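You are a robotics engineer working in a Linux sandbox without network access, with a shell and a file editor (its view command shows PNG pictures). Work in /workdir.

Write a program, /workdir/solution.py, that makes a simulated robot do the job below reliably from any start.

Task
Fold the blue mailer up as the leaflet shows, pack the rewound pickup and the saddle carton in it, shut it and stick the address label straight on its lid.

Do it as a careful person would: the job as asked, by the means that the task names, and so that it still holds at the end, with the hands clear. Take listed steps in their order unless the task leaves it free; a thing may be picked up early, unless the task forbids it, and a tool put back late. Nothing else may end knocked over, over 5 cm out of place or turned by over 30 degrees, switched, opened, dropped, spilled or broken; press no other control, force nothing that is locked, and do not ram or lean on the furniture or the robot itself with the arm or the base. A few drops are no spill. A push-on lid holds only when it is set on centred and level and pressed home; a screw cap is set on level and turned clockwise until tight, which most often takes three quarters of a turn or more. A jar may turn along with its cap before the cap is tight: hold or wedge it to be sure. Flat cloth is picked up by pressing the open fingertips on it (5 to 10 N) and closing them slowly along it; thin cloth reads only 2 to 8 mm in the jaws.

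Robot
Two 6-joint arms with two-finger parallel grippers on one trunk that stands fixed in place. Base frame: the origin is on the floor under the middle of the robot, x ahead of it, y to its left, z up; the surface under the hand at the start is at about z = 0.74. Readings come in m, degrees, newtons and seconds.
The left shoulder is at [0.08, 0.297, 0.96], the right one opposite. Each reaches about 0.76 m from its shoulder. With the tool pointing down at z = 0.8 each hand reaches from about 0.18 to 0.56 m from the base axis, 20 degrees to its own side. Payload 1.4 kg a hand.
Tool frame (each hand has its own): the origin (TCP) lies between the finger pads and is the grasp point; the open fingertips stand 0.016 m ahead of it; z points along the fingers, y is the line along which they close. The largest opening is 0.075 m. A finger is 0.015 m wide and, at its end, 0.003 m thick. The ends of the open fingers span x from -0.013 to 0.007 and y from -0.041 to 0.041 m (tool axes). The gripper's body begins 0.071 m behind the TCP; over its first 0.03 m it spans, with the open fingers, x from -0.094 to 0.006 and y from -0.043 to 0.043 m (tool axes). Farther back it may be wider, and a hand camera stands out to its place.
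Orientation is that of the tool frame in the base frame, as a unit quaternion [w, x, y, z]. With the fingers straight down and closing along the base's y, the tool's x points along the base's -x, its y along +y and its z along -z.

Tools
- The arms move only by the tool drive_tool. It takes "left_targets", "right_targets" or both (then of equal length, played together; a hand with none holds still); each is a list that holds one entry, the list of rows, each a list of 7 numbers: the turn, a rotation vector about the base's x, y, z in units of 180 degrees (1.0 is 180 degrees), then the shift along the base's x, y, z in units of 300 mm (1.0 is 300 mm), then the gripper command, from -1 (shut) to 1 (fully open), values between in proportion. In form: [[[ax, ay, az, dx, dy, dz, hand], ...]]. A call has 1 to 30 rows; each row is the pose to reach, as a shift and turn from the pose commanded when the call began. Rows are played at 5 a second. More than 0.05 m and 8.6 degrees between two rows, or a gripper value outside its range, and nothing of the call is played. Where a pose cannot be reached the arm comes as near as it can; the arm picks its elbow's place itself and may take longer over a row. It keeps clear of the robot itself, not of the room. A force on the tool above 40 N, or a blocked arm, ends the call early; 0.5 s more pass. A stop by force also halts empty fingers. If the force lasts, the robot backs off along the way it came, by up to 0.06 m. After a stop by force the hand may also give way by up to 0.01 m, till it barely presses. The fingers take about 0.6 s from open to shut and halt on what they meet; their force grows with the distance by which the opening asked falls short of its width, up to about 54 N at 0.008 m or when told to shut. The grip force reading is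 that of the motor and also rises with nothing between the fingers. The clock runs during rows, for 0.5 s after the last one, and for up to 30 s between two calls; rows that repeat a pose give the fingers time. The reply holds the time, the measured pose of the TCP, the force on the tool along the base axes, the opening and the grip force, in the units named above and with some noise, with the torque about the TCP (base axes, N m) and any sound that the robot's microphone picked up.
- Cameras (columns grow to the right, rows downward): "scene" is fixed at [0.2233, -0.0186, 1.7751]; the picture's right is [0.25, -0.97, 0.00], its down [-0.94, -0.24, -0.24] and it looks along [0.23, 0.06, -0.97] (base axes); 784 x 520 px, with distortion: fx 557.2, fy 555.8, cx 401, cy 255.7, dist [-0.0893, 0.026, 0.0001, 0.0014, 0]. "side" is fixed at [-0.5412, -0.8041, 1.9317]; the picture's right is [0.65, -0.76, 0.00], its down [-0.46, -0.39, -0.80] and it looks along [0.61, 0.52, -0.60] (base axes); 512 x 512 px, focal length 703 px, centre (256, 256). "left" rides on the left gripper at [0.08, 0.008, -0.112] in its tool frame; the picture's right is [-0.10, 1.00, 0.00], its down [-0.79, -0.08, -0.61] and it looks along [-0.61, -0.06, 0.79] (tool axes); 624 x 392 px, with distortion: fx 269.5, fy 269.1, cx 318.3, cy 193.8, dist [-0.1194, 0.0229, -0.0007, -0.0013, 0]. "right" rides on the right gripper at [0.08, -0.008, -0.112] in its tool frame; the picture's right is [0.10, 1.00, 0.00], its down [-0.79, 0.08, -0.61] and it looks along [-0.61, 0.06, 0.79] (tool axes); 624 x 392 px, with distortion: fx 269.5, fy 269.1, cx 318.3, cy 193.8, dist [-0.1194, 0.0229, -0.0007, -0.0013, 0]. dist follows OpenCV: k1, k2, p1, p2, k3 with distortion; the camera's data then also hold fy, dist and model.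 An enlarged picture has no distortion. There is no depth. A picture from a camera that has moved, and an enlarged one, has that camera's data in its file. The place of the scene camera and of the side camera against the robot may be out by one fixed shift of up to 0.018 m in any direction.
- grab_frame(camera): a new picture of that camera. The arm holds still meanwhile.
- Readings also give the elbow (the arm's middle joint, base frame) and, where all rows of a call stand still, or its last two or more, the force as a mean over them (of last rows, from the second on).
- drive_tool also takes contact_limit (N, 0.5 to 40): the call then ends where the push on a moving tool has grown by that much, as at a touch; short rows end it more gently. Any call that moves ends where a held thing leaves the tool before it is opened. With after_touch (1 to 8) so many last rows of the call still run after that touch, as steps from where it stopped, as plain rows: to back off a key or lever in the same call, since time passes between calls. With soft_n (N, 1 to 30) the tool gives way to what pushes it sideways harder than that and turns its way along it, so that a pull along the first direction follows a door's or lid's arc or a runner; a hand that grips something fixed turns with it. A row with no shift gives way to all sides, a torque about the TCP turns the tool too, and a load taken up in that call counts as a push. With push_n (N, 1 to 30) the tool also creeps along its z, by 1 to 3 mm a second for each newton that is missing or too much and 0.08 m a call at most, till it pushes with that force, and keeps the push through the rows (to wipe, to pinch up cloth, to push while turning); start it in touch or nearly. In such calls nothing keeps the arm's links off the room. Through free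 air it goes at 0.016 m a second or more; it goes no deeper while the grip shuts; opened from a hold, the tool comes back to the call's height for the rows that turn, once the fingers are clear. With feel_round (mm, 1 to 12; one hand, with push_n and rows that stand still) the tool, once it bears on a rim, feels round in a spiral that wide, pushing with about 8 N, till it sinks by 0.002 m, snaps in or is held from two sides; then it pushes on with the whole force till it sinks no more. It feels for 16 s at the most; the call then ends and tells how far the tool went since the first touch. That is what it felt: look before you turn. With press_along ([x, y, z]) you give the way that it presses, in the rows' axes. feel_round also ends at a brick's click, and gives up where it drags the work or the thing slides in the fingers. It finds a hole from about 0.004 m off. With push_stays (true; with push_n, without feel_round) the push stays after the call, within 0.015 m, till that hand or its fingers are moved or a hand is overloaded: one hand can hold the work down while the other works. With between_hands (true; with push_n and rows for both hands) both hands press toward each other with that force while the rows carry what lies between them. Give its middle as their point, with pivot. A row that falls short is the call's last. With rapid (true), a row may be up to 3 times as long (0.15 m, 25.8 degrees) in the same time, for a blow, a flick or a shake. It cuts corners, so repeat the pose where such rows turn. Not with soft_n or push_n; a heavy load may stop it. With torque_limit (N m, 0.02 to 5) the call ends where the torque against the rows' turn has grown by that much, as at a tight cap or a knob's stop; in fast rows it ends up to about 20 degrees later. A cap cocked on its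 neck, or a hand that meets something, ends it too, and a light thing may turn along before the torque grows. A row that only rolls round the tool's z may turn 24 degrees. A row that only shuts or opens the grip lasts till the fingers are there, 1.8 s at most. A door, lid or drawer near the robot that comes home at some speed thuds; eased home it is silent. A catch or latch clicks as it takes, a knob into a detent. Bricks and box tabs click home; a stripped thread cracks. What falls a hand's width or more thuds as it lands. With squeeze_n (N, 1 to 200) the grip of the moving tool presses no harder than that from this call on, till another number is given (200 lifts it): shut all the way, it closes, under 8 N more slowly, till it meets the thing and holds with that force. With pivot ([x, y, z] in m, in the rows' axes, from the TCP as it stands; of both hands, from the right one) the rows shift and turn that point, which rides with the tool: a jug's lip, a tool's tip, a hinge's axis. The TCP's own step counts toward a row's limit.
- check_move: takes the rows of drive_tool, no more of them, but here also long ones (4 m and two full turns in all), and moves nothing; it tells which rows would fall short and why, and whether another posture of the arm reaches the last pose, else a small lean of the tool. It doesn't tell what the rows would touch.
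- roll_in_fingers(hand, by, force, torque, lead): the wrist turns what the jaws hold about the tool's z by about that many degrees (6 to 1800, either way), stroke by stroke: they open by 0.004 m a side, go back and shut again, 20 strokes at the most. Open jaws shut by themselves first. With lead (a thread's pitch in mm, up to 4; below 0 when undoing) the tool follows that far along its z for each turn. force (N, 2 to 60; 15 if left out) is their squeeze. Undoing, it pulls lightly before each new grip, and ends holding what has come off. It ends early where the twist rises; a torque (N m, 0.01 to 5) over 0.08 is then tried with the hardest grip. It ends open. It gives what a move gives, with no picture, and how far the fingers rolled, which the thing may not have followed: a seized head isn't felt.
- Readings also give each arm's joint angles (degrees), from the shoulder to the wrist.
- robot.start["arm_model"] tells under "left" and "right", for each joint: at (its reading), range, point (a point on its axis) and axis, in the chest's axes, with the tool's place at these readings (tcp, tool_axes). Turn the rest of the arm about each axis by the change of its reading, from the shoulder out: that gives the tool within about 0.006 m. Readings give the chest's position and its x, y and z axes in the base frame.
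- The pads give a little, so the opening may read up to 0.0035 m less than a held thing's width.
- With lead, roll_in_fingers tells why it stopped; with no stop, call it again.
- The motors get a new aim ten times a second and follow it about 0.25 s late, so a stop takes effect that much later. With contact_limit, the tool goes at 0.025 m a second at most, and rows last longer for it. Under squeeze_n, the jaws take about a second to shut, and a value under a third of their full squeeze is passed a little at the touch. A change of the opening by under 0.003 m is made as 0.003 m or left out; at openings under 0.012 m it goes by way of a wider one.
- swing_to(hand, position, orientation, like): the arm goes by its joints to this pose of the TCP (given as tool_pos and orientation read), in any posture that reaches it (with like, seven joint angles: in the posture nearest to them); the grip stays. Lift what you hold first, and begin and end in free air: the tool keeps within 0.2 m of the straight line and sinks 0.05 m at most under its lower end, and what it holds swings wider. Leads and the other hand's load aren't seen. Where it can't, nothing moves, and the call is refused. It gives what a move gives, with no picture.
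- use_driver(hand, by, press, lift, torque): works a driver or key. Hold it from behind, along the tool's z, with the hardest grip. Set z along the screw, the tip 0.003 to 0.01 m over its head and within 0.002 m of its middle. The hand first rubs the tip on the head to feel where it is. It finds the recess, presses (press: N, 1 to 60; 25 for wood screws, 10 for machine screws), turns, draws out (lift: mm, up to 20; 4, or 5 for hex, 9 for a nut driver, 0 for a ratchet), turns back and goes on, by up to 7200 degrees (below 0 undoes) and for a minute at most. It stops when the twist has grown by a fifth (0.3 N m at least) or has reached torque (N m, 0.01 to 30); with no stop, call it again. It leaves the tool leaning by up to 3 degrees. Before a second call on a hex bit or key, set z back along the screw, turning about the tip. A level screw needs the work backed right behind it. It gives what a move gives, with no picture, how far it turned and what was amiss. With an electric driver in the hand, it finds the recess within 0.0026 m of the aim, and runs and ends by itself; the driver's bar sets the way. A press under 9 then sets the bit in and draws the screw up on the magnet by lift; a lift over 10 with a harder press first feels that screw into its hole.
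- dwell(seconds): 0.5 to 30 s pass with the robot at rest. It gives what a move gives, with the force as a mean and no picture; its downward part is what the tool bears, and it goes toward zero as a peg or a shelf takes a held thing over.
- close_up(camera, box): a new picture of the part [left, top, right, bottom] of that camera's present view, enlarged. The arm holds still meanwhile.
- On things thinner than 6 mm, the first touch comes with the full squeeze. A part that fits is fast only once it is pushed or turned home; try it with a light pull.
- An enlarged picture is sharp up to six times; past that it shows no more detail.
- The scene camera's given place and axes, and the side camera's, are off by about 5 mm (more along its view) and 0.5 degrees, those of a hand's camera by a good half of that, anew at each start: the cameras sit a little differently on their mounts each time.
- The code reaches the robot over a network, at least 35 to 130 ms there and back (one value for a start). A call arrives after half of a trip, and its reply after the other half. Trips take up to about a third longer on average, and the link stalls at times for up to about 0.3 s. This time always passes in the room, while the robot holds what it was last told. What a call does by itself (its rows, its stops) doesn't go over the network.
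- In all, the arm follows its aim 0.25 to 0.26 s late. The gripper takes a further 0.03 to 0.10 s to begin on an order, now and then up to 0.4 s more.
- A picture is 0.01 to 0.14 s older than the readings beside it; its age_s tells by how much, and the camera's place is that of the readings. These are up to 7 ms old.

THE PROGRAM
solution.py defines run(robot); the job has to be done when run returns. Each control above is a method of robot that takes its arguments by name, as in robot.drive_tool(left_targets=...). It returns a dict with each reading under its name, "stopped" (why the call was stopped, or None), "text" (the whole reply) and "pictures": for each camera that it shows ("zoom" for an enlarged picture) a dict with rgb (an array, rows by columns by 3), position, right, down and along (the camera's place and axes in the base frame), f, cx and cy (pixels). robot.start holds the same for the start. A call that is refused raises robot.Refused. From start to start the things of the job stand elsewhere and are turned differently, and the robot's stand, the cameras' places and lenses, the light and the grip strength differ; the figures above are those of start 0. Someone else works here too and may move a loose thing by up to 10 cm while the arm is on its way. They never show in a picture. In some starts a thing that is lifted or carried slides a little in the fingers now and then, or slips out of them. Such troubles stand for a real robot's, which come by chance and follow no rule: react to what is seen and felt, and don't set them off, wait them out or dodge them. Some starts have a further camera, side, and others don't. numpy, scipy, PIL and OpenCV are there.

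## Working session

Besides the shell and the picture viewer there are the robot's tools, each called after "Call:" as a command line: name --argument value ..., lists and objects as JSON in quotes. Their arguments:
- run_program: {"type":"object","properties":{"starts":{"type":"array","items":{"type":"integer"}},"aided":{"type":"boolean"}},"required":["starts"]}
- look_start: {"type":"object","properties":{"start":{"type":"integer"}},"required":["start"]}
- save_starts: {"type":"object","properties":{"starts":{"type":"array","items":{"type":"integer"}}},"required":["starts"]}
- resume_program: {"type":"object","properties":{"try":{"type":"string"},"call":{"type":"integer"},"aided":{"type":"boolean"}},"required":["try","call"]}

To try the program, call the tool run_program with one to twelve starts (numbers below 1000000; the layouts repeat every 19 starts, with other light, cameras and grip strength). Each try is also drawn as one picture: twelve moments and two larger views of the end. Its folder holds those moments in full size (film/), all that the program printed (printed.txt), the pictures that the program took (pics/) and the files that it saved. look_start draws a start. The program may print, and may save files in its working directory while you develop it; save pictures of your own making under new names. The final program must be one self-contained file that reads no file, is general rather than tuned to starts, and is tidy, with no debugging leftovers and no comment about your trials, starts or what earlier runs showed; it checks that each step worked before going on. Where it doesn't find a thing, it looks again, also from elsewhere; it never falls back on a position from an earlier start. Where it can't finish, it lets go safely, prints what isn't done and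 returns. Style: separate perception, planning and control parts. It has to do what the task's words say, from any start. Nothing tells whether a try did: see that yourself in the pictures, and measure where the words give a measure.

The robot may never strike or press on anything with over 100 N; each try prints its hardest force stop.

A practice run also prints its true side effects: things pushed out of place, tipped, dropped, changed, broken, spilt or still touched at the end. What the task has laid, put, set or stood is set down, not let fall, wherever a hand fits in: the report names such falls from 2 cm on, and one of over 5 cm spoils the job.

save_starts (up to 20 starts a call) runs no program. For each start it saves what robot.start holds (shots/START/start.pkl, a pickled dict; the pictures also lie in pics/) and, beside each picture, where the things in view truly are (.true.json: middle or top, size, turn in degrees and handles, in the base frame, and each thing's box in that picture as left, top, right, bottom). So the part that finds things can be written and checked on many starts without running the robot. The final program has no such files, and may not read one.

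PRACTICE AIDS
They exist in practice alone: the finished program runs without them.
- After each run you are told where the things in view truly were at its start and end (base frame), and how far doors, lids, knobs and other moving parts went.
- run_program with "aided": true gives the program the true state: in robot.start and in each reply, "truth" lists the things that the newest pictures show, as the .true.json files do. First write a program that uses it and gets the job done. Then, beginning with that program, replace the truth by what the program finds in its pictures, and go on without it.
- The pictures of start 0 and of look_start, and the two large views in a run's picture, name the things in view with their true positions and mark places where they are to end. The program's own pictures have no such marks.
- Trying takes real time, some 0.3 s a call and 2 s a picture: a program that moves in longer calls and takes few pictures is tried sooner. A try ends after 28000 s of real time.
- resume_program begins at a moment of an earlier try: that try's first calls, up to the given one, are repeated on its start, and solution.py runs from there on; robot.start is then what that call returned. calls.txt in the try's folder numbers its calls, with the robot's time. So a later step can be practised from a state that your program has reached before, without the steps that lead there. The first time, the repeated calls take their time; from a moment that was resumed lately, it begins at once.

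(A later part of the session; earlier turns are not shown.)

```bash
cd /workdir; cat src/70_job.py
```

```text
# ======================================================================================
# The job: finding things, moving about, holding and shifting the mailer
# ======================================================================================

CALIBRATION_POSES = [(0, 0, 0, 0, 170), (25, 30, 80, -30, 110), (-20, -30, 70, 30, 120), (30, -25, -20, 0, 100),
                     (-15, 30, -70, 20, 120), (20, 0, -100, -20, 130), (-25, 0, 20, 40, 90), (35, 10, 110, 0, 90)]
LOOKOUTS = ((400, 250, 20, 0), (400, 60, 20, 0), (500, 290, 5, 65))
ALL_YAWS = np.arange(0, 180, 8)
HAUNTS = {"leaflet": ((530, -50), 220, np.arange(-110, -69, 3)), "feeder": ((450, -330), 220, np.arange(-150, -29, 6))}


class Worker:
    """What all steps share: what is known of the things, and moves through free air."""

    def __init__(self, robot):
        self.rig = Rig(robot)
        self.room = Room()
        self.mailer = Mailer(pose(WORK_AREA))
        self.doubts = dict.fromkeys(PANELS, 1.0)
        self.fast = {}
        self.things = {}
        self.packed = {}
        self.pins = {}
        self.laden = set()

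    def note(self, name, frame):
        self.things[name], self.room.blocks[name] = frame, obstacle(name, frame)

    def outlooks(self):
        """Pictures of the whole table: from above with the arms out of the way, then from each hand."""
        rig = self.rig
        for hand in HANDS:
            self.park(hand, FULL_OPENING)
        yield rig.look("scene")
        for hand in HANDS:
            for x, y, pitch, roll in LOOKOUTS:
                with contextlib.suppress(Setback):
                    self.go(hand, natural_pose(rig.arms[hand], (x, -SIDE[hand] * y, 990), pitch, 0, SIDE[hand] * roll), FULL_OPENING)
                yield rig.look(hand)
                yield rig.look("scene")
            self.park(hand, FULL_OPENING)

    def may_lie(self, name, frame):
        """Whether a thing can be where it seems to be: on the table, and not where another one is."""
        places = self.things | {other: self.mailer.frame @ berth for other, berth in self.packed.items()}
        return (frame is not None and frame[0, 3] > self.room.near_edge and frame[1, 3] < self.room.left_edge
                and all(np.linalg.norm((frame - places[other])[:2, 3]) > 25 for other in ITEMS if other in places.keys() - {name}))

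    def haunt(self):
        """The region in which the things to pack are looked for."""
        return (420, self.room.left_edge - 230), 240, ALL_YAWS

    def find(self, name, *haunts):
        """Look for a thing in some regions (middle, reach, yaws), from one place after another."""
        for view in self.outlooks():
            for haunt in haunts:
                frame = find_figure(view, FIGURES[name], *haunt)
                if self.may_lie(name, frame):
                    return frame
        raise Trouble(f"the {name} is not to be seen")

    def survey(self):
        """Find the table's edges and the things on it."""
        self.room = Room(self.room.blocks, *table_edges(next(self.outlooks())))
        for name, haunt in HAUNTS.items():
            self.note(name, self.find(name, haunt))
        for name in ITEMS:
            self.note(name, self.find(name, self.haunt()))

    def calibration_pose(self, hand, pitch, sideways, roll, x, height):
        """A pose from which a hand's camera sees the flat blank, as near to a given attitude as there is room for."""
        arm, s = self.rig.arms[hand], SIDE[hand]
        for share in np.arange(1, 0, -0.1):
            position = np.maximum(self.mailer.point(x, 30, height + 40 * (1 - share)), (340 - 40 * share, -np.inf, 0))
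            tip = natural_pose(arm, position, share * pitch, share * sideways * s, share * roll * s)
            q, slack = arm.solve(tip)
            balls = arm.balls(q[None], FULL_OPENING)
            if slack > 4 and self.room.slack(balls, self.mailer)[0] > 12 and (balls[0, :, 2] - BALL_RADII).min() > TABLE + 60:
                return tip
        return None

    def calibrate(self):
        """Look at the flat blank from all round, to learn what the arms' readings and the cameras' data are off by."""
        rig, calibration = self.rig, self.rig.calibration

        def sight(view, reach):
            found = read_blank(view, self.mailer.point(0, 0), reach, yaw_of(self.mailer.frame) + np.arange(-8, 9, 2))
            calibration.sightings += [(view, found[1])] if found else []
            return found

        self.mailer = Mailer(self.find("blank", ((330, 0), 240, np.arange(-150, -29, 3))))
        for hand in HANDS:
            self.park(hand, FULL_OPENING)
        self.mailer = Mailer((sight(rig.look("scene", self.mailer.point(0, 60), 260), 21) or [self.mailer.frame])[0])
        for hand in HANDS:
            for tip in (self.calibration_pose(hand, *wish) for wish in CALIBRATION_POSES):
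                if tip is not None:
                    self.go(hand, tip, FULL_OPENING)
                    view = rig.look(hand)
                    calibration.fingertips[hand] += [(view, *found) for found in open_fingertips(view)]
                    sight(view, 45)
            self.park(hand, FULL_OPENING)
        if min(sum(view.hand == hand for view, _ in calibration.sightings) for hand in HANDS) < 4:
            raise Setback("the blank was not seen often enough")
        self.mailer = Mailer(rig.calibrate(self.mailer.frame))

    def fit(self, view, mailer):
        """Take the mailer as a picture has it; gives whether it was made out near a guess."""
        solid = np.concatenate([view.arms] + [spheres_in(name, mailer.frame @ berth) for name, berth in self.packed.items()])
        doubts = {name: max(doubt, 2 + 3 * (mailer.angles[name] > 8)) for name, doubt in self.doubts.items()}
        fast = self.fast | ({} if mailer.angles["base"] else {"base": 0})
        guess = mailer.moved(flat_pose(*mailer.frame[:2, 3], yaw_of(mailer.frame), TABLE)).folded(fast)
        sight = see_mailer(view, guess, solid, doubts | dict.fromkeys(fast, 1e-6))
        if sight.good:
            self.mailer = sight.levelled(self.rig.tip(view.hand)[:3, 3] if view.hand else mailer.point(0, 0)).folded(fast)
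            self.doubts = sight.doubts
        return sight.good

    def observe(self, camera):
        rig = self.rig
        return self.fit(rig.look(camera) if camera in HANDS else rig.look(camera, self.mailer.point(0, 20, 40), 230), self.mailer)

    def check(self, hand, shift=np.inf):
        """Make sure that the mailer is as it is believed to be, by a hand's camera or else from above."""
        was = self.mailer.frame
        if not self.observe(hand) and not self.observe("scene"):
            raise Setback("the mailer is not as expected")
        if np.linalg.norm((self.mailer.frame - was)[:2, 3]) + 1.5 * np.linalg.norm(turn_between(was, self.mailer.frame)) > shift:
            raise Setback("the mailer has moved")

    def locate(self):
        """Find the mailer wherever it is, with its loose creases more and more in doubt."""
        for looks, view in enumerate(self.outlooks()):
            self.doubts = {name: max(doubt, min(5 + 5 * looks, 12)) for name, doubt in self.doubts.items()}
            frame = search_figure(view, card_figure(self.mailer), self.mailer.point(0, 0), 180, yaw_of(self.mailer.frame) + np.arange(-60, 61, 4))[0]
            view = view if view.hand else self.rig.look("scene", apply(frame, (0, 20, 40)), 230)
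            if self.fit(view, self.mailer) or self.fit(view, self.mailer.moved(frame)):
                return
        raise Trouble("the mailer cannot be made out")

    def go(self, hand, goal, opening):
        """Move a hand through free air; one that carries something keeps its grip."""
        rig = self.rig
        opening = rig.grip[hand] if hand in self.laden else opening
        for _ in range(3):
            self.come_free(hand)
            rig.settle(hand)
            start = rig.tip(hand), rig.grip[hand]
            if rig.follow(hand, plan_route(rig.arms[hand], self.room, self.mailer, start, (goal, opening), rig.claims(OTHER[hand]))):
                return
        raise Setback(f"the {hand} arm does not get through")

    def draw_back(self, hand, distances, enough):
        """Move a hand back or up by the least of some distances that gives it enough room, or else the most room."""
        rig, arm = self.rig, self.rig.arms[hand]
        tip = rig.tip(hand)
        poses = np.array([pose(away * unit(up * Z - tip[:3, 2])) @ tip for away in distances for up in (1, 0, 4)])
        q, reach = arm.solve(poses)
        slack = np.where(reach > 2, self.room.slack(arm.balls(q, rig.grip[hand]), self.mailer, others=rig.claims(OTHER[hand])), -99)
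        if slack.max() > -1:
            rig.follow(hand, [Stop(poses[np.argmax(np.minimum(slack, enough))], self.mailer, rig.grip[hand], speed=70)])

    def come_free(self, hand):
        """Draw the fingers back if they may be touching the card."""
        if self.room.slack(self.rig.balls(hand), self.mailer)[0] < -1:
            self.draw_back(hand, (20, 40, 60), 4)

    def let_go(self):
        """Take both hands off the mailer and up, without trusting what is believed of it."""
        for hand in HANDS:
            self.unpin(hand)
            if self.rig.tip(hand)[2, 3] < self.mailer.top() + 40:
                self.draw_back(hand, (130, 100, 70, 40), 0)

    def park(self, hand, opening=0.0):
        self.unpin(hand)
        goal = natural_pose(self.rig.arms[hand], (300, -SIDE[hand] * 430, 1000), 14)
        if np.linalg.norm((goal - self.rig.tip(hand))[:3, 3]) > 30:
            self.go(hand, goal, opening)

    def unpin(self, hand):
        if hand in self.pins:
            self.rig.follow(hand, self.pins.pop(hand)[1:])


class Handler(Worker):
    """Carries out the ways of doing a step, with the other hand holding the mailer."""

    def make_room(self, hand, stops):
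        """Take the other hand away if it is near these stops."""
        if OTHER[hand] not in self.pins and gaps(swept(self.rig.arms[hand], stops[::2]), self.rig.claims(OTHER[hand])).min() < 35:
            self.park(OTHER[hand])

    def pinning(self, hand):
        """The spheres of the other arm if it holds the card down."""
        return self.rig.claims(OTHER[hand]) if OTHER[hand] in self.pins else None

    def still_helps(self, way, stops):
        """Whether the other hand presses the card down well enough for a way's stops where it is."""
        rig, hand = self.rig, OTHER[way.hand]
        old, arm, room = self.pins.get(hand, [None])[0], rig.arms[way.hand], self.room
        return (old and any(np.linalg.norm(old.mailer.point(x, y) - old.pose[:3, 3]) < 12 for x, y, _ in way.spots)
                and all(room.slack(rig.balls(hand), stop.mailer, old.touch)[0] > -3 for stop in stops[::2])
                and plan_stroke(arm, room, stops) + 1 > plan_stroke(arm, room, stops, rig.claims(hand)))

    def help_with(self, way):
        """Have the other hand hold the mailer as a way needs it, or go out of the way."""
        hand, stops = OTHER[way.hand], sum(way.strokes(self.mailer), [])
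        if not way.spots and not way.holds:
            self.park(hand)
        elif not self.still_helps(way, in_place(stops)):
            help_ = best_help(self.rig.arms, self.room.lenient(), way, stops)[1]
            if help_ is None:
                raise Setback("no way to hold the mailer")
            for either in HANDS:
                self.unpin(either)
            self.pin(hand, help_) if way.spots else self.hold(help_)

    def pin(self, hand, pin):
        self.approach(hand, [Stop(pose(15 * Z) @ pin.pose, self.mailer)])
        pin = pin.at(self.mailer.frame)
        self.rig.follow(hand, [Stop(pin.pose, self.mailer, 0, -Z, speed=30), pin])
        self.pins[hand] = [pin, Stop(pin.pose, self.mailer, speed=40), Stop(pose(15 * Z) @ pin.pose, self.mailer)]

    def hold(self, way):
        """Have a hand do a way's strokes but for leaving the card."""
        self.approach(way.hand, sum(self.choose([way])[1], []))
        take, there, back = self.choose([way])[1]
        self.take_up(way.hand, take)
        self.play(way.hand, there, hold=3)
        self.pins[way.hand] = (take + there)[-1:] + back

    def choose(self, ways, others=None):
        """The best of some ways and its strokes."""
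        _, way, strokes = best_way(self.rig.arms, self.room.lenient(), self.mailer, ways, others)
        if way is None:
            raise Setback("no way to reach the card")
        return way, strokes

    def way_for(self, *steps, together=1):
        """The way to do the first of some steps, after sliding the mailer if need be to where the first few can be done."""
        for attempt in range(5):
            cost, way = best_first_way(self.rig.arms, self.room, self.mailer, steps[:together])
            if cost + self.room.dislike(self.mailer.frame) < 7 + 2 * attempt or attempt == 4:
                break
            goal = place_for(self.rig.arms, self.room, self.mailer, steps, together)
            slide = None if goal is None or np.allclose(goal, self.mailer.frame) else self.carrying(holding_ways(self.mailer), goal)
            if slide is None:
                break
            self.perform(slide)
        if way is None:
            raise Setback("no place for the mailer where the card can be reached")
        return way

    def carrying(self, ways, goal):
        """The best of some grips, with the mailer slid to a place or as near to it as one grip allows."""
        for share in (1, 0.75, 0.5, 0.3) if goal is not None else ():
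            part_way = blend(self.mailer.frame, goal, share)
            way = best_way(self.rig.arms, self.room, self.mailer, [carried(way, part_way) for way in ways])[1]
            if way:
                return way
        return None

    def approach(self, hand, stops):
        """Bring a hand to the first of some stops and look at the mailer from there."""
        self.unpin(hand)
        self.make_room(hand, stops)
        self.go(hand, stops[0].pose, stops[0].opening)
        self.check(hand, 24)

    def take_up(self, hand, stops):
        """Play the stops that take up the card; make sure that it is between the fingers, or else that it did not block them."""
        was = self.mailer
        self.play(hand, stops, hold=4)
        if self.rig.opening(hand) < 1 if grips(stops) else self.rig.short_of(hand, stops[-1]) > 12:
            self.play(hand, stops[::-1])
            self.expect(was)
            raise Setback("the fingers missed the card")

    def play(self, hand, stops, hold=1):
        if stops:
            self.rig.follow(hand, stops, hold)
            self.expect(stops[-1].mailer)

    def push(self, hand, stops, holding):
        """Push along some stops; gives whether the fingers got to the last one."""
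        lag = self.rig.push(hand, stops, holding)
        self.expect(stops[-1].mailer)
        return lag < 15

    def expect(self, mailer):
        self.doubts |= {name: 12.0 for name in PANELS if abs(mailer.angles[name] - self.mailer.angles[name]) > 4}
< truncated lines 293-380 >
...from where a hand is, or else from elsewhere."""
        if not self.spot(name, hand, 120, ALL_YAWS):
            self.note(name, self.find(name, (self.things[name][:3, 3], 130, ALL_YAWS), self.haunt()))
        self.stow(name)

    def stow(self, name):
        """Count a thing as packed if it lies within the box's walls."""
        berth = inverse(self.mailer.frame) @ self.things[name]
        if self.fast and (np.abs(apply(berth, box_corners(SIZES[name]))[:, :2]) < (HALF_WIDTH + 4, HALF_DEPTH + 8)).all():
            self.packed[name] = berth
            del self.room.blocks[name]

    def picks(self, name):
        """The ways in which a thing can be picked up where it lies, once the mailer is out of the way."""
        elsewhere = self.mailer.moved(pose((2000, 0, TABLE)))
        return [way for way in pick_ways(name, self.things[name]) if best_way(self.rig.arms, self.room, elsewhere, [way])[1]]

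    def holds(self, hand, name):
        return abs(self.rig.opening(hand) + 1 - SIZES[name][1]) < 3.5

    def fetch(self, way):
        """Grip a thing where the hand's camera sees it and lift it; gives its pose in the hand and the stops to put it back."""
        hand, (name, was, pitch, roll, _) = way.hand, way.details
        self.park(OTHER[hand])
        self.unpin(hand)
        above = self.choose([way])[1][0][0]
        self.go(hand, above.pose, above.opening)
        if self.spot(name, hand) and np.linalg.norm((self.things[name] - was)[:3, 3]) < 15:
            take, lift, _ = self.choose([Way(hand, 0, pick_stroke, name, self.things[name], pitch, roll)])[1]
            self.play(hand, take, hold=4)
            self.play(hand, lift)
            if self.holds(hand, name):
                return inverse(take[-1].poses[0]) @ self.things[name], (take + lift)[::-1]
            self.play(hand, take[::-1])
        self.search(name, hand)
        raise Setback(f"the {name} was not where it had been")

    def carry_over(self, hand, name, in_hand, goal, put_back):
        """Take a held thing through free air to a stop, or else put it back where it was."""
        arm = self.rig.arms[hand]
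        del self.room.blocks[name]
        arm.load = apply(in_hand, box_corners(np.maximum(np.subtract(SIZES[name], 18), 0), (0, 0, 12))[::2])
        try:
            self.go(hand, goal.pose, goal.opening)
        except Setback:
            self.go(hand, put_back[0].pose, put_back[0].opening)
            self.play(hand, put_back)
            self.note(name, self.things[name])
            raise
        finally:
            arm.load = NO_LOAD

    def transfer(self, way):
        """Take a thing to its place."""
        hand, name = way.hand, way.details[0]
        (in_hand, put_back), (_, (_, *there), back) = self.fetch(way), way.strokes(self.mailer)
        self.carry_over(hand, name, in_hand, there[0], put_back)
        if not back[0].apart and self.observe(hand):
            there, back = ([stop.at(self.mailer.frame) for stop in stops] for stops in (there, back))
        self.play(hand, there)
        arrived = self.holds(hand, name)
        self.play(hand, back[:1], hold=3)
        self.play(hand, back[1:])
        placed = back[0].pose @ in_hand
        self.note(name, flat_pose(*placed[:2, 3], yaw_of(placed), TABLE))
        if not arrived:
            self.search(name, hand)
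            raise Setback(f"the {name} slipped out of the fingers")
        self.stow(name)

    def better_places(self, name):
        """Places to set a thing aside, if it lies where the work will be."""
        now = max(FAR_ENOUGH - distance_from_work(self.mailer, self.things[name]), 0) / 12
        return [place for place in parking_places(self.rig.arms["left"], self.room, self.mailer, name) if place[1] < now - 2.5]

    def clear_table(self):
        for name in sorted(ITEMS, key=lambda name: distance_from_work(self.mailer, self.things[name])):
            self.achieve(f"set the {name} aside", lambda: not self.better_places(name),
                         lambda: self.transfer(self.choose(transfer_ways(self.picks(name), self.better_places(name)[:40:2]))[0]))

    def pack_next(self):
        """Pack one thing, with the mailer placed so that the next can follow if possible."""
        picks = {name: self.picks(name) for name in ITEMS if name not in self.packed}
        steps = [functools.partial(packing_ways, name=name, picks=ways) for name, ways in picks.items() if ways]
        first = next(iter(picks))
        if not picks[first]:
            self.note(first, self.find(first, self.haunt()))
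            raise Setback(f"the {first} is out of reach")
        self.transfer(self.way_for(*steps))

    def pack(self):
        for name in ITEMS:
            self.achieve(f"pack the {name}", lambda: name in self.packed, self.pack_next, 6)


class Job(Packer):
    """The steps of the leaflet."""

    labelled, sticking = False, None

    def get_ready(self):
        self.survey()
        self.achieve("calibrate", lambda: self.rig.arms["left"].zero_error.any(), self.calibrate, 3)
        self.survey()

    def bend(self, name, steps, seconds, together=1):
        """Bend a crease in the first of some steps' ways, and see where it comes to rest."""
        self.perform(self.way_for(*steps, together=together), seconds)
        if self.doubts[name] > 9:
            self.locate()

    def fold(self, name, least, *how):
        """Bend a crease until it rests at an angle."""
        self.achieve(f"fold the {name}", lambda: self.mailer.angles[name] > least, lambda: self.bend(name, *how), 5)

    def settled(self, *names):
        """Take some creases to stay as they are, since from now on they are hard to see."""
        self.fast |= {name: self.mailer.angles[name] for name in names}

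    def raise_walls(self):
        self.fold("back", 32, (raise_ways, lay_ways), 8, 2)
        self.achieve("raise the front wall", lambda: self.mailer.angles["front"] > 28 and self.mailer.angles["base"] < 10, self.lay_down, 5)
        for _ in range(2):
            self.achieve("fold the front", lambda: self.mailer.angles["front"] > 72, self.overfold_front, 5)
            self.fold("back", 70, (overfold_ways,), 15)

    def overfold_front(self):
        for side in HANDS:
            if self.mailer.angles[f"{side} front ear"] > 10:
                self.bend(f"{side} front ear", (functools.partial(flatten_ways, side=side), front_ways), 6)
        self.bend("front", (front_ways, overfold_ways), 25)
        if 72 < self.mailer.angles["front"] < 84:
            self.bend("front", (front_ways, overfold_ways), 25)

    def lay_down(self):
        if self.mailer.angles["base"] < 10:
            self.perform(self.way_for(tip_ways, lay_ways, together=2))
        ways = lay_ways(self.mailer)
        goal = place_for(self.rig.arms, self.room, ways[0].strokes(self.mailer)[-1][-1].mailer, [front_ways, overfold_ways])
        self.perform(self.carrying(ways, goal) or self.choose(ways)[0])

    def fold_ears(self):
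        for _, side, wall in itertools.product(range(2), HANDS, ("back", "front")):
            self.fold(f"{side} {wall} ear", 72, (functools.partial(ear_ways, wall=wall, side=side),), 4)
        self.settled(*EARS["front"], *EARS["back"])

    def roll_sides(self):
        for side in HANDS:
            self.achieve(f"latch the {side} wall", lambda: f"{side} inner" in self.fast, functools.partial(self.roll_side, side), 5)
        self.fast |= {"front": 89.5, "back": 91}

    def roll_side(self, side):
        """Roll a side over until its tab clicks; if it stays rolled without that, press it home from above."""
        steps, clicks = [functools.partial(ways, side=side) for ways in (stand_ways, roll_ways, seat_ways)], self.rig.clicks
        self.fold(f"{side} outer", 25, steps[:2], 4)
        self.perform(self.way_for(steps[1]), finish=functools.partial(self.latch, side))
        if self.rig.clicks == clicks and self.mailer.angles[f"{side} outer"] > 80:
            self.perform(self.way_for(steps[2]), finish=lambda *_: self.latched(side, clicks))

    def latched(self, side, clicks):
        """Whether a side's tab has been heard to click home since there were so many clicks."""
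        if self.rig.clicks > clicks:
            self.fast |= dict.fromkeys(side_parts(side), 90)
        return self.rig.clicks > clicks

    def latch(self, side, hand, pinch):
        """Pinch a rolled wall so that its tab lies over the slot; then lightly, and slide down it to drag the tab in."""
        def at(down, opening, force=0.0):
            return Stop(pose(-down * Z) @ pinch.pose, self.mailer, opening, -force * Z, speed=30)

        rig, clicks = self.rig, self.rig.clicks
        for squeeze in (11, 9, 14):
            rig.follow(hand, [at(0, 0)], 5)
            rig.follow(hand, [at(0, 15)], 3)
            rig.follow(hand, [at(0, 0)], 8, squeeze_n=squeeze)
            height = rig.tip(hand)[2, 3]
            for force in LATCH_FORCES:
                rig.follow(hand, [at(force / 2.5, 0, force)], 2)
                if rig.clicks > clicks or height - rig.tip(hand)[2, 3] > 11:
                    break
            rig.follow(hand, [at(14, 0), at(14, 15), at(0, 15)], squeeze_n=200)
            if self.latched(side, clicks):
                return

    def fold_flaps(self):
        self.fold("tuck", 54, (tuck_ways,), 5)
        self.settled("tuck")
        for side in HANDS:
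            self.fold(f"{side} wing", 80, (functools.partial(wing_ways, side=side),), 4)
            self.settled(f"{side} wing")

    def is_shut(self):
        return self.mailer.angles["lid"] > 83

    def look_with(self, ways, others=None):
        """Take a picture from the best of some outlooks and fit the mailer to it; gives the picture."""
        way, ((stop,), _, _) = self.choose(ways, others)
        if others is None:
            self.make_room(way.hand, [stop])
        self.go(way.hand, stop.pose, 0)
        view = self.rig.look(way.hand)
        self.fit(view, self.mailer)
        return view

    def inspect_lid(self):
        """Look along the lid's hinge, since a lid that is ajar stands out from there; gives the picture."""
        self.fast.pop("lid", None)
        self.doubts["lid"] = 12.0
        view = self.look_with([Way(hand, hand == "right", look_stroke, (0, 0, 40), (SIDE[hand], 0, 1)) for hand in HANDS])
        if self.is_shut():
            self.settled("lid")
        return view

    def shut_lid(self):
        def step():
            if self.mailer.angles["lid"] < 66 and not self.labelled:
                peels = self.peels()
                way = self.way_for(shut_ways, lambda mailer: stick_ways(mailer, peels))
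                self.perform(way, 15, lambda *_: self.fast.update(tuck=90))
            else:
                self.perform(self.choose(press_ways(self.mailer, [(0, -30, 0)]))[0])
            self.inspect_lid()

        self.achieve("shut the lid", lambda: "lid" in self.fast, step)

    def label_on_feeder(self):
        return self.things["feeder"] @ pose(LABEL_ON_FEEDER)

    def peels(self):
        """The ways in which the label can be peeled off the feeder."""
        return [way for way in peel_ways(self.label_on_feeder()) if best_way(self.rig.arms, self.room, self.mailer, [way])[1]]

    def peel(self, grip):
        above = peel_stroke(self.mailer, self.label_on_feeder(), grip)[0][0]
        self.park("left")
        self.go("right", above.pose, above.opening)
        amiss = read_label(self.rig.look("right"), self.label_on_feeder())
        if amiss is None:
            self.note("feeder", self.find("feeder", HAUNTS["feeder"]))
            raise Setback("the label was not where it had been")
        self.note("feeder", self.label_on_feeder() @ amiss @ inverse(pose(LABEL_ON_FEEDER)))
        take, there, back = peel_stroke(self.mailer, self.label_on_feeder(), grip)
        self.play("right", take, hold=4)
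        self.play("right", there + back)
        if read_label(self.rig.look("right"), self.label_on_feeder()) is not None:
            raise Setback("the label did not come off the feeder")

    def label_in_hand(self, way):
        """How the label is off its expected place in the right hand's fingers, as the left hand's camera sees it."""
        as_right_has_it, hanging = self.mailer, hanging_label(way.details[0][0] + LABEL_DROOP, LABEL_HOVER)
        others = swept(self.rig.arms["right"], sum(way.strokes(self.mailer), []))
        view = self.look_with([Way("left", 0, look_stroke, (10, 10, 100), hanging[:3, 2] + Z / 2)], others)
        amiss, self.mailer = read_label(view, self.mailer.frame @ hanging), as_right_has_it
        return np.eye(4) if amiss is None else amiss

    def stick_label(self):
        if not self.laden:
            peels = self.peels()
            self.sticking = self.way_for(lambda mailer: stick_ways(mailer, peels))
            self.peel(*self.sticking.details)
            self.laden.add("right")
        way = self.sticking
        self.approach("right", way.strokes(self.mailer)[0])
        self.play("right", way.strokes(self.mailer)[0][:1])
        take, there, back = self.choose([Way("right", 0, stick_stroke, *way.details, self.label_in_hand(way))])[1]
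        self.play("right", take + there)
        self.labelled, self.laden, self.pins["right"] = True, set(), there[-1:] + back
        self.pin("left", best_help(self.rig.arms, self.room, way, there[-1:] + back)[1])
        self.unpin("right")

    def label(self):
        self.achieve("stick the label on", lambda: self.labelled, self.stick_label)
        rows = [(LABEL_ON_LID[0], y, opening) for opening in (0, 38) for y in np.linspace(35, -33, 6)]
        self.perform(self.choose(press_ways(self.mailer, rows))[0])

    def finish(self):
        """See that the lid stays shut and that the label is on it, and take the hands clear."""
        amiss = read_label(self.inspect_lid(), self.mailer.frame @ pose(LABEL_ON_LID))
        self.shut_lid()
        for hand in HANDS:
            self.park(hand)
        if amiss is None or abs(yaw_of(amiss)) > 6:
            raise Trouble("the label is not straight on the lid")


def run(robot):
    job = Job(robot)
    steps = {"find the things": job.get_ready, "clear the table": job.clear_table, "raise the front and back walls": job.raise_walls,
             "fold the ears in": job.fold_ears, "roll the side walls over": job.roll_sides, "pack": job.pack,
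             "fold the tuck and the wings": job.fold_flaps, "shut the lid": job.shut_lid, "stick the label on": job.label,
             "check the parcel": job.finish}
    try:
        for name, step in list(steps.items()):
            step()
            del steps[name]
        print("The mailer is packed, shut and labelled.")
    except Exception as trouble:
        print(f"Stopped: {trouble}. Not done: {'; '.join(steps)}.")
        with contextlib.suppress(Trouble, robot.Refused):
            job.let_go()
```

```bash
cd /workdir; sed -n 290,382p src/70_job.py; cat src/57_places.py
```

```text
    def expect(self, mailer):
        self.doubts |= {name: 12.0 for name in PANELS if abs(mailer.angles[name] - self.mailer.angles[name]) > 4}
        self.mailer = mailer

    def loosen(self, ear):
        """Pry up an ear that is too near the table for a finger to get under it."""
        for _ in range(3):
            if self.mailer.rise(ear) < 5:
                self.perform(self.choose(pry_ways(ear))[0])

    @contextlib.contextmanager
    def tilted(self, side):
        """Meanwhile the hand that holds the mailer lifts one side of it off the table."""
        hand = OTHER[side]
        hold = self.pins[hand][0]
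        self.rig.follow(hand, [tilting(hold, side)], hold=2)
        try:
            yield
        finally:
            self.rig.follow(hand, [Stop(hold.pose, self.mailer, speed=30), hold])

    def perform(self, way, seconds=0, finish=None):
        """Take up the card, bend it, hold it so for a while or finish it off, and leave it."""
        hand, other = way.hand, OTHER[way.hand]
        if way.lifts:
            self.loosen(way.lifts)
        slides = not np.allclose(way.strokes(self.mailer)[-1][-1].mailer.frame, self.mailer.frame)
        self.unpin(hand)
        self.help_with(way)
        self.approach(hand, sum(self.choose([way], None if slides else self.pinning(hand))[1], []))
        take, there, back = self.choose([from_attitude(way, self.rig.tip(hand))], None if slides else self.pinning(hand))[1]
        with self.tilted(hand) if way.tilts else contextlib.nullcontext():
            self.take_up(hand, take)
        if slides:
            self.park(other)
        holding = self.pins[other][0] if way.pushes and way.holds else None
        before = self.mailer
        if way.pushes:
            arrived = self.push(hand, there, holding)
        else:
            self.play(hand, there)
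            arrived = grips(take) or self.rig.short_of(hand, there[-1]) < 20
        if grips(take) and self.rig.opening(hand) < 1:
            raise Setback("the card slipped out of the fingers")
        if arrived and seconds:
            self.rig.wait(seconds)
        if arrived and finish:
            finish(hand, there[-1])
        if holding:
            self.rig.follow(other, [holding], hold=0)
        self.play(hand, back)
        if not arrived:
            self.expect(before)
        self.check(hand)

    def achieve(self, aim, done, step, tries=4):
        """Do a step until its aim is reached; after a setback, take stock first, and after several, try it elsewhere."""
        places = []
        for _ in range(tries):
            if done():
                return
            self.room.shunned = places
            try:
                step()
            except Setback as setback:
                print(f"Trying again to {aim}: {setback}.")
                self.let_go()
                self.locate()
            places.append(self.mailer.frame)
        if not done():
            raise Trouble(f"could not {aim}")


# ======================================================================================
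# The job: folding, packing and labelling
# ======================================================================================

class Packer(Handler):
    """Picks up the things that are to be packed and sets them down."""

    def spot(self, name, camera, reach=30, yaws=np.arange(-24, 25, 8)):
        """Look for a thing round where it was, and take it as this camera has it; gives whether it was seen."""
        was = self.things[name]
        frame = find_figure(self.rig.look(camera), FIGURES[name], was[:3, 3], reach, yaw_of(was) + yaws)
        if self.may_lie(name, frame):
            self.note(name, frame)
        return self.may_lie(name, frame)

    def search(self, name, hand):
        """Find a thing that is not where it was: from where a hand is, or else from elsewhere."""
        if not self.spot(name, hand, 120, ALL_YAWS):
            self.note(name, self.find(name, (self.things[name][:3, 3], 130, ALL_YAWS), self.haunt()))
# ======================================================================================
# Planning: which way to do a step, and where the mailer has to lie for it
# ======================================================================================

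FAR_ENOUGH = 330.0


class Way:
    """One way to do a step: the hand, what speaks against it, and how its strokes follow from the mailer.

    The strokes are three lists of stops: to take up the card, to bend it, and to leave it. Meanwhile the other hand presses
    the card down at one of the spots, or takes one of the holds. A way that lifts an ear needs it a little off the table;
    for one that tilts the mailer, the other hand does so while the card is taken up."""

    def __init__(self, hand, cost, maker, *details, spots=(), holds=(), lifts=None, tilts=False, pushes=False):
        self.hand, self.cost, self.maker, self.details = hand, cost, maker, details
        self.spots, self.holds, self.lifts, self.tilts, self.pushes = spots, holds, lifts, tilts, pushes

    def strokes(self, mailer):
        return self.maker(mailer, *self.details)


def best_way(arms, room, mailer, ways, others=None, helped=False):
    """The cheapest way that works, alone or with the other hand's help: (cost, way, its strokes with their poses chosen)."""
    rated = []
    for way in sorted(ways, key=lambda way: way.cost):
        if way.cost < min([np.inf] + [entry[0] for entry in rated]) + 3 * helped:
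            strokes = way.strokes(mailer)
            rated.append((way.cost + plan_stroke(arms[way.hand], room, sum(strokes, []), others), way, strokes))
    best = (np.inf, None, None)
    for cost, way, strokes in sorted(rated, key=lambda entry: entry[0])[:6]:
        if cost < best[0] - 1.5 * helped:
            cost += best_help(arms, room, way, sum(strokes, []))[0] if helped else 0
            best = (cost, way, strokes) if cost < best[0] else best
    return best


def best_first_way(arms, room, mailer, steps):
    """The best way to do the first of some steps that are done in one place, after the cost of the hardest of them."""
    cost, way, strokes = best_way(arms, room, mailer, steps[0](mailer), helped=True)
    if way and steps[1:]:
        cost = max(cost, best_first_way(arms, room, sum(strokes, [])[-1].mailer, steps[1:])[0])
    return cost, way


def swept(arm, stops):
    """The arm's spheres at some stops, also where it aims at those with a firm push."""
    postures = [(arm.solve(stop.pose)[0], stop) for stop in stops]
    postures += [(arm.aim(q, stop.force), stop) for q, stop in postures if np.linalg.norm(stop.force) > FIRM]
    return arm.balls(np.array([q for q, _ in postures]), np.array([stop.opening for _, stop in postures]))


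def grips(stops):
    """Whether these stops end with the fingers shut on the card."""
    return stops[-1].opening == 0 < stops[0].opening


def in_place(stops):
    """Those of a way's stops that the other hand helps with: of a way that slides the mailer, just taking hold."""
    if np.allclose(stops[0].mailer.frame, stops[-1].mailer.frame):
        return stops
    return stops[:1 + [stop.opening for stop in stops].index(0)]


def best_help(arms, room, way, stops):
    """What the other hand does best during a way's stops, a pinning stop or a way to hold, and what that adds to their cost."""
    stops = in_place(stops)
    arm, other, mailer = arms[way.hand], arms[OTHER[way.hand]], stops[0].mailer
    free, path, states = plan_stroke(arm, room, stops), swept(arm, stops), [stop.mailer for stop in stops[2::2]]
    best = (np.inf if way.spots or way.holds else 0, None)

    def weigh(help_, cost, held):
        return (cost + plan_stroke(arm, room, stops, swept(other, [held])) - free if cost < best[0] and free < np.inf else np.inf), help_

    for aside in (0, 15, 28, 40) if way.spots else ():
        pin = pin_stop(mailer, way.spots, SIDE[other.name] * aside)
        if best[0] > aside / 20:
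            best = min(best, weigh(pin, plan_pin(other, room, pin, states, None if aside else path) + aside ** 2 / 1200, pin), key=lambda entry: entry[0])
    for hold in way.holds:
        if best[0] > hold.cost:
            take, there, back = hold.strokes(mailer)
            best = min(best, weigh(hold, hold.cost + plan_stroke(other, room, take + there + back), (take + there)[-1]), key=lambda entry: entry[0])
    return best


HAND_OUTLINE = np.array([(x, y, -104) for x in (-81, -7) for y in (-30, 30)] + [(87, 0, -138), (-44, 0, -140), (-44, 0, -181)])
CARD_MARKS = [(name, point) for name, point, _, _ in outline_marks(14)]


def card_points(mailer):
    """Points along the edges of all panels, in the mailer's own frame."""
    frames = mailer.moved(np.eye(4)).panel_frames()
    return np.array([apply(frames[name], point) for name, point in CARD_MARKS])


def clear_places(room, mailer):
    """Poses on the table to which the mailer can slide without touching anything, its own first."""
    places = np.array([flat_pose(x, y, yaw, TABLE) for x in range(260, 441, 20) for y in range(-180, 181, 20)
                       for yaw in range(-130, -49, 10)])
    needed = np.array([(x, y, 0, 1) for x in (-135, 135) for y in (-100, 100)]).T
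    corners = places @ needed
    places = places[(corners[:, 0].min(1) > room.near_edge - 25) & (corners[:, 1].max(1) < room.left_edge - 10)]
    points = card_points(mailer)
    blocks = [*room.blocks.values(), PLATFORM]

    def gap(frames):
        moved = (points @ np.swapaxes(frames[:, :3, :3], 1, 2) + frames[:, None, :3, 3]).reshape(-1, 3).astype(np.float32)
        return np.array([block.distances(moved).reshape(len(frames), -1).min(1) for block in blocks]).T

    now = gap(mailer.frame[None])
    for share in (1, 0.75, 0.5, 0.25):
        if len(places):
            least = 14 if share == 1 else np.minimum(now, 10) - 1
            places = places[(gap(np.array([blend(mailer.frame, place, share) for place in places])) > least).all(1)]
    return np.concatenate([mailer.frame[None], places])


def joint_costs(arm, stops, places):
    """For each place of the mailer, a first guess at a stroke's cost from the joints' limits and the platform."""
    costs, shifts = np.zeros(len(places)), places @ inverse(stops[0].mailer.frame)
    stops = [stop for stop in stops if not stop.apart]
    for stop in stops[:1] + stops[:0:-3]:
        left = np.flatnonzero(np.isfinite(costs))
        poses = shifts[left, None] @ stop.poses[np.argsort(stop.cost)[:60]]
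        outline = (poses[..., None, :3, 3] + HAND_OUTLINE @ np.swapaxes(poses[..., :3, :3], -1, -2)).reshape(-1, 3)
        clear = PLATFORM.distances(outline).reshape(*poses.shape[:2], len(HAND_OUTLINE)).min(-1) > 26
        slack = np.where(clear, arm.solve(poses)[1], 0).max(1)
        costs[left] = np.maximum(costs[left], np.where(slack < 5, np.inf, np.maximum(20 - slack, 0) ** 2 / 100))
    return costs


def find_place(arms, room, mailer, needs):
    """Where to slide the mailer so that each need is met by one of its (way, stops): (cost, pose, ways)."""
    places = clear_places(room, mailer)
    apart = apartness(places[:, None], places)
    travel = apart[0] / 200 + 0.5 * (apart[0] > 0) + room.dislike(places)
    guesses = [np.array([way.cost + joint_costs(arms[way.hand], stops, places) for way, stops in need]) for need in needs]
    best, found = (np.inf, None, None), 0
    for _ in range(150):
        totals = travel + sum(guess.min(0) for guess in guesses)
        k = totals.argmin()
        if totals[k] >= best[0] or found > 5:
            break
        cost, ways = travel[k], []
        for need, guess in zip(needs, guesses):
            i = guess[:, k].argmin()
            way, stops = need[i]
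            ways.append(way)
            stops = [stop.at(places[k]) for stop in stops]
            cost += way.cost + plan_stroke(arms[way.hand], room, stops)
            cost += best_help(arms, room, way, stops)[0] / 2 if cost < best[0] else 0
            if not np.isfinite(cost):
                guess[i] += 0.1 + 0.5 * (apart[k] < 45)
                guess[:, apart[k] < 45] += 0.05
                guess[i, k] = np.inf
                break
        else:
            best, found, travel[k] = min(best, (cost, places[k], ways), key=lambda x: x[0]), found + 1, np.inf
    return best


def carried(way, goal):
    """A way of gripping the card, with the mailer slid to another place before it is let go."""
    def strokes(mailer):
        take, there, back = way.strokes(mailer)
        return take, there + carry((take + there)[-1], goal), [stop.at(goal) for stop in back]
    return Way(way.hand, way.cost, strokes, spots=way.spots, lifts=way.lifts)


def from_attitude(way, tip):
    """A way that has to begin in about the attitude of a given pose."""
    def strokes(mailer):
        take, there, back = way.strokes(mailer)
        take[0].cost = np.where(np.linalg.norm(turn_between(tip, take[0].poses), axis=-1) < 45, take[0].cost, np.inf)
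        return take, there, back
    return Way(way.hand, way.cost, strokes)


def place_for(arms, room, mailer, steps, together=1):
    """Where the mailer lies best for the first few of some steps, and for as many of the next as may be."""
    needs, state = [], mailer
    for step in steps:
        needs.append([(way, sum(way.strokes(state), [])) for way in step(state)])
        state = needs[-1][0][1][-1].mailer
    found = [find_place(arms, room, mailer, needs[:count]) for count in range(1, len(needs) + 1)]
    return min(enumerate(found), key=lambda entry: entry[1][0] - 4.5 * entry[0] + 100 * (entry[0] + 1 < together))[1][1]


def distance_from_work(mailer, frame):
    """How far a thing lies from where the blank is now, and from where it and the hands will be."""
    at = frame[:3, 3]
    return min(2.2 * mailer.distances(at[None])[0] + 100, *(np.linalg.norm((at - middle)[:2]) for middle in (mailer.point(0, 0), (350, 0, 0))))


def parking_places(arm, room, mailer, name):
    """Free places on the table for a thing within an arm's reach, as (pose, cost), the farthest from the work first."""
    length, width, _ = SIZES[name]
    outline = list(itertools.product(np.linspace(-length / 2, length / 2, 5), np.linspace(-width / 2 - 12, width / 2 + 12, 4), [8]))
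    places, others = [], [mailer] + [block for other, block in room.blocks.items() if other != name]
    for x, y, yaw in itertools.product(range(220, 601, 20), room.left_edge - np.arange(40, 170, 15), (0, 45, 90, 135)):
        frame = flat_pose(x, y, yaw, TABLE)
        points = apply(frame, outline)
        on_table = points[:, 1].max() < room.left_edge - 8 and points[:, 0].min() > room.near_edge + 15
        in_reach = arm.solve(natural_pose(arm, frame[:3, 3], 12))[1] > 9
        if on_table and in_reach and all(thing.distances(points).min() > 18 for thing in others):
            places.append((frame, max(FAR_ENOUGH - distance_from_work(mailer, frame), 0) / 12 + abs(x - 480) / 150))
    return sorted(places, key=lambda place: place[1])
```

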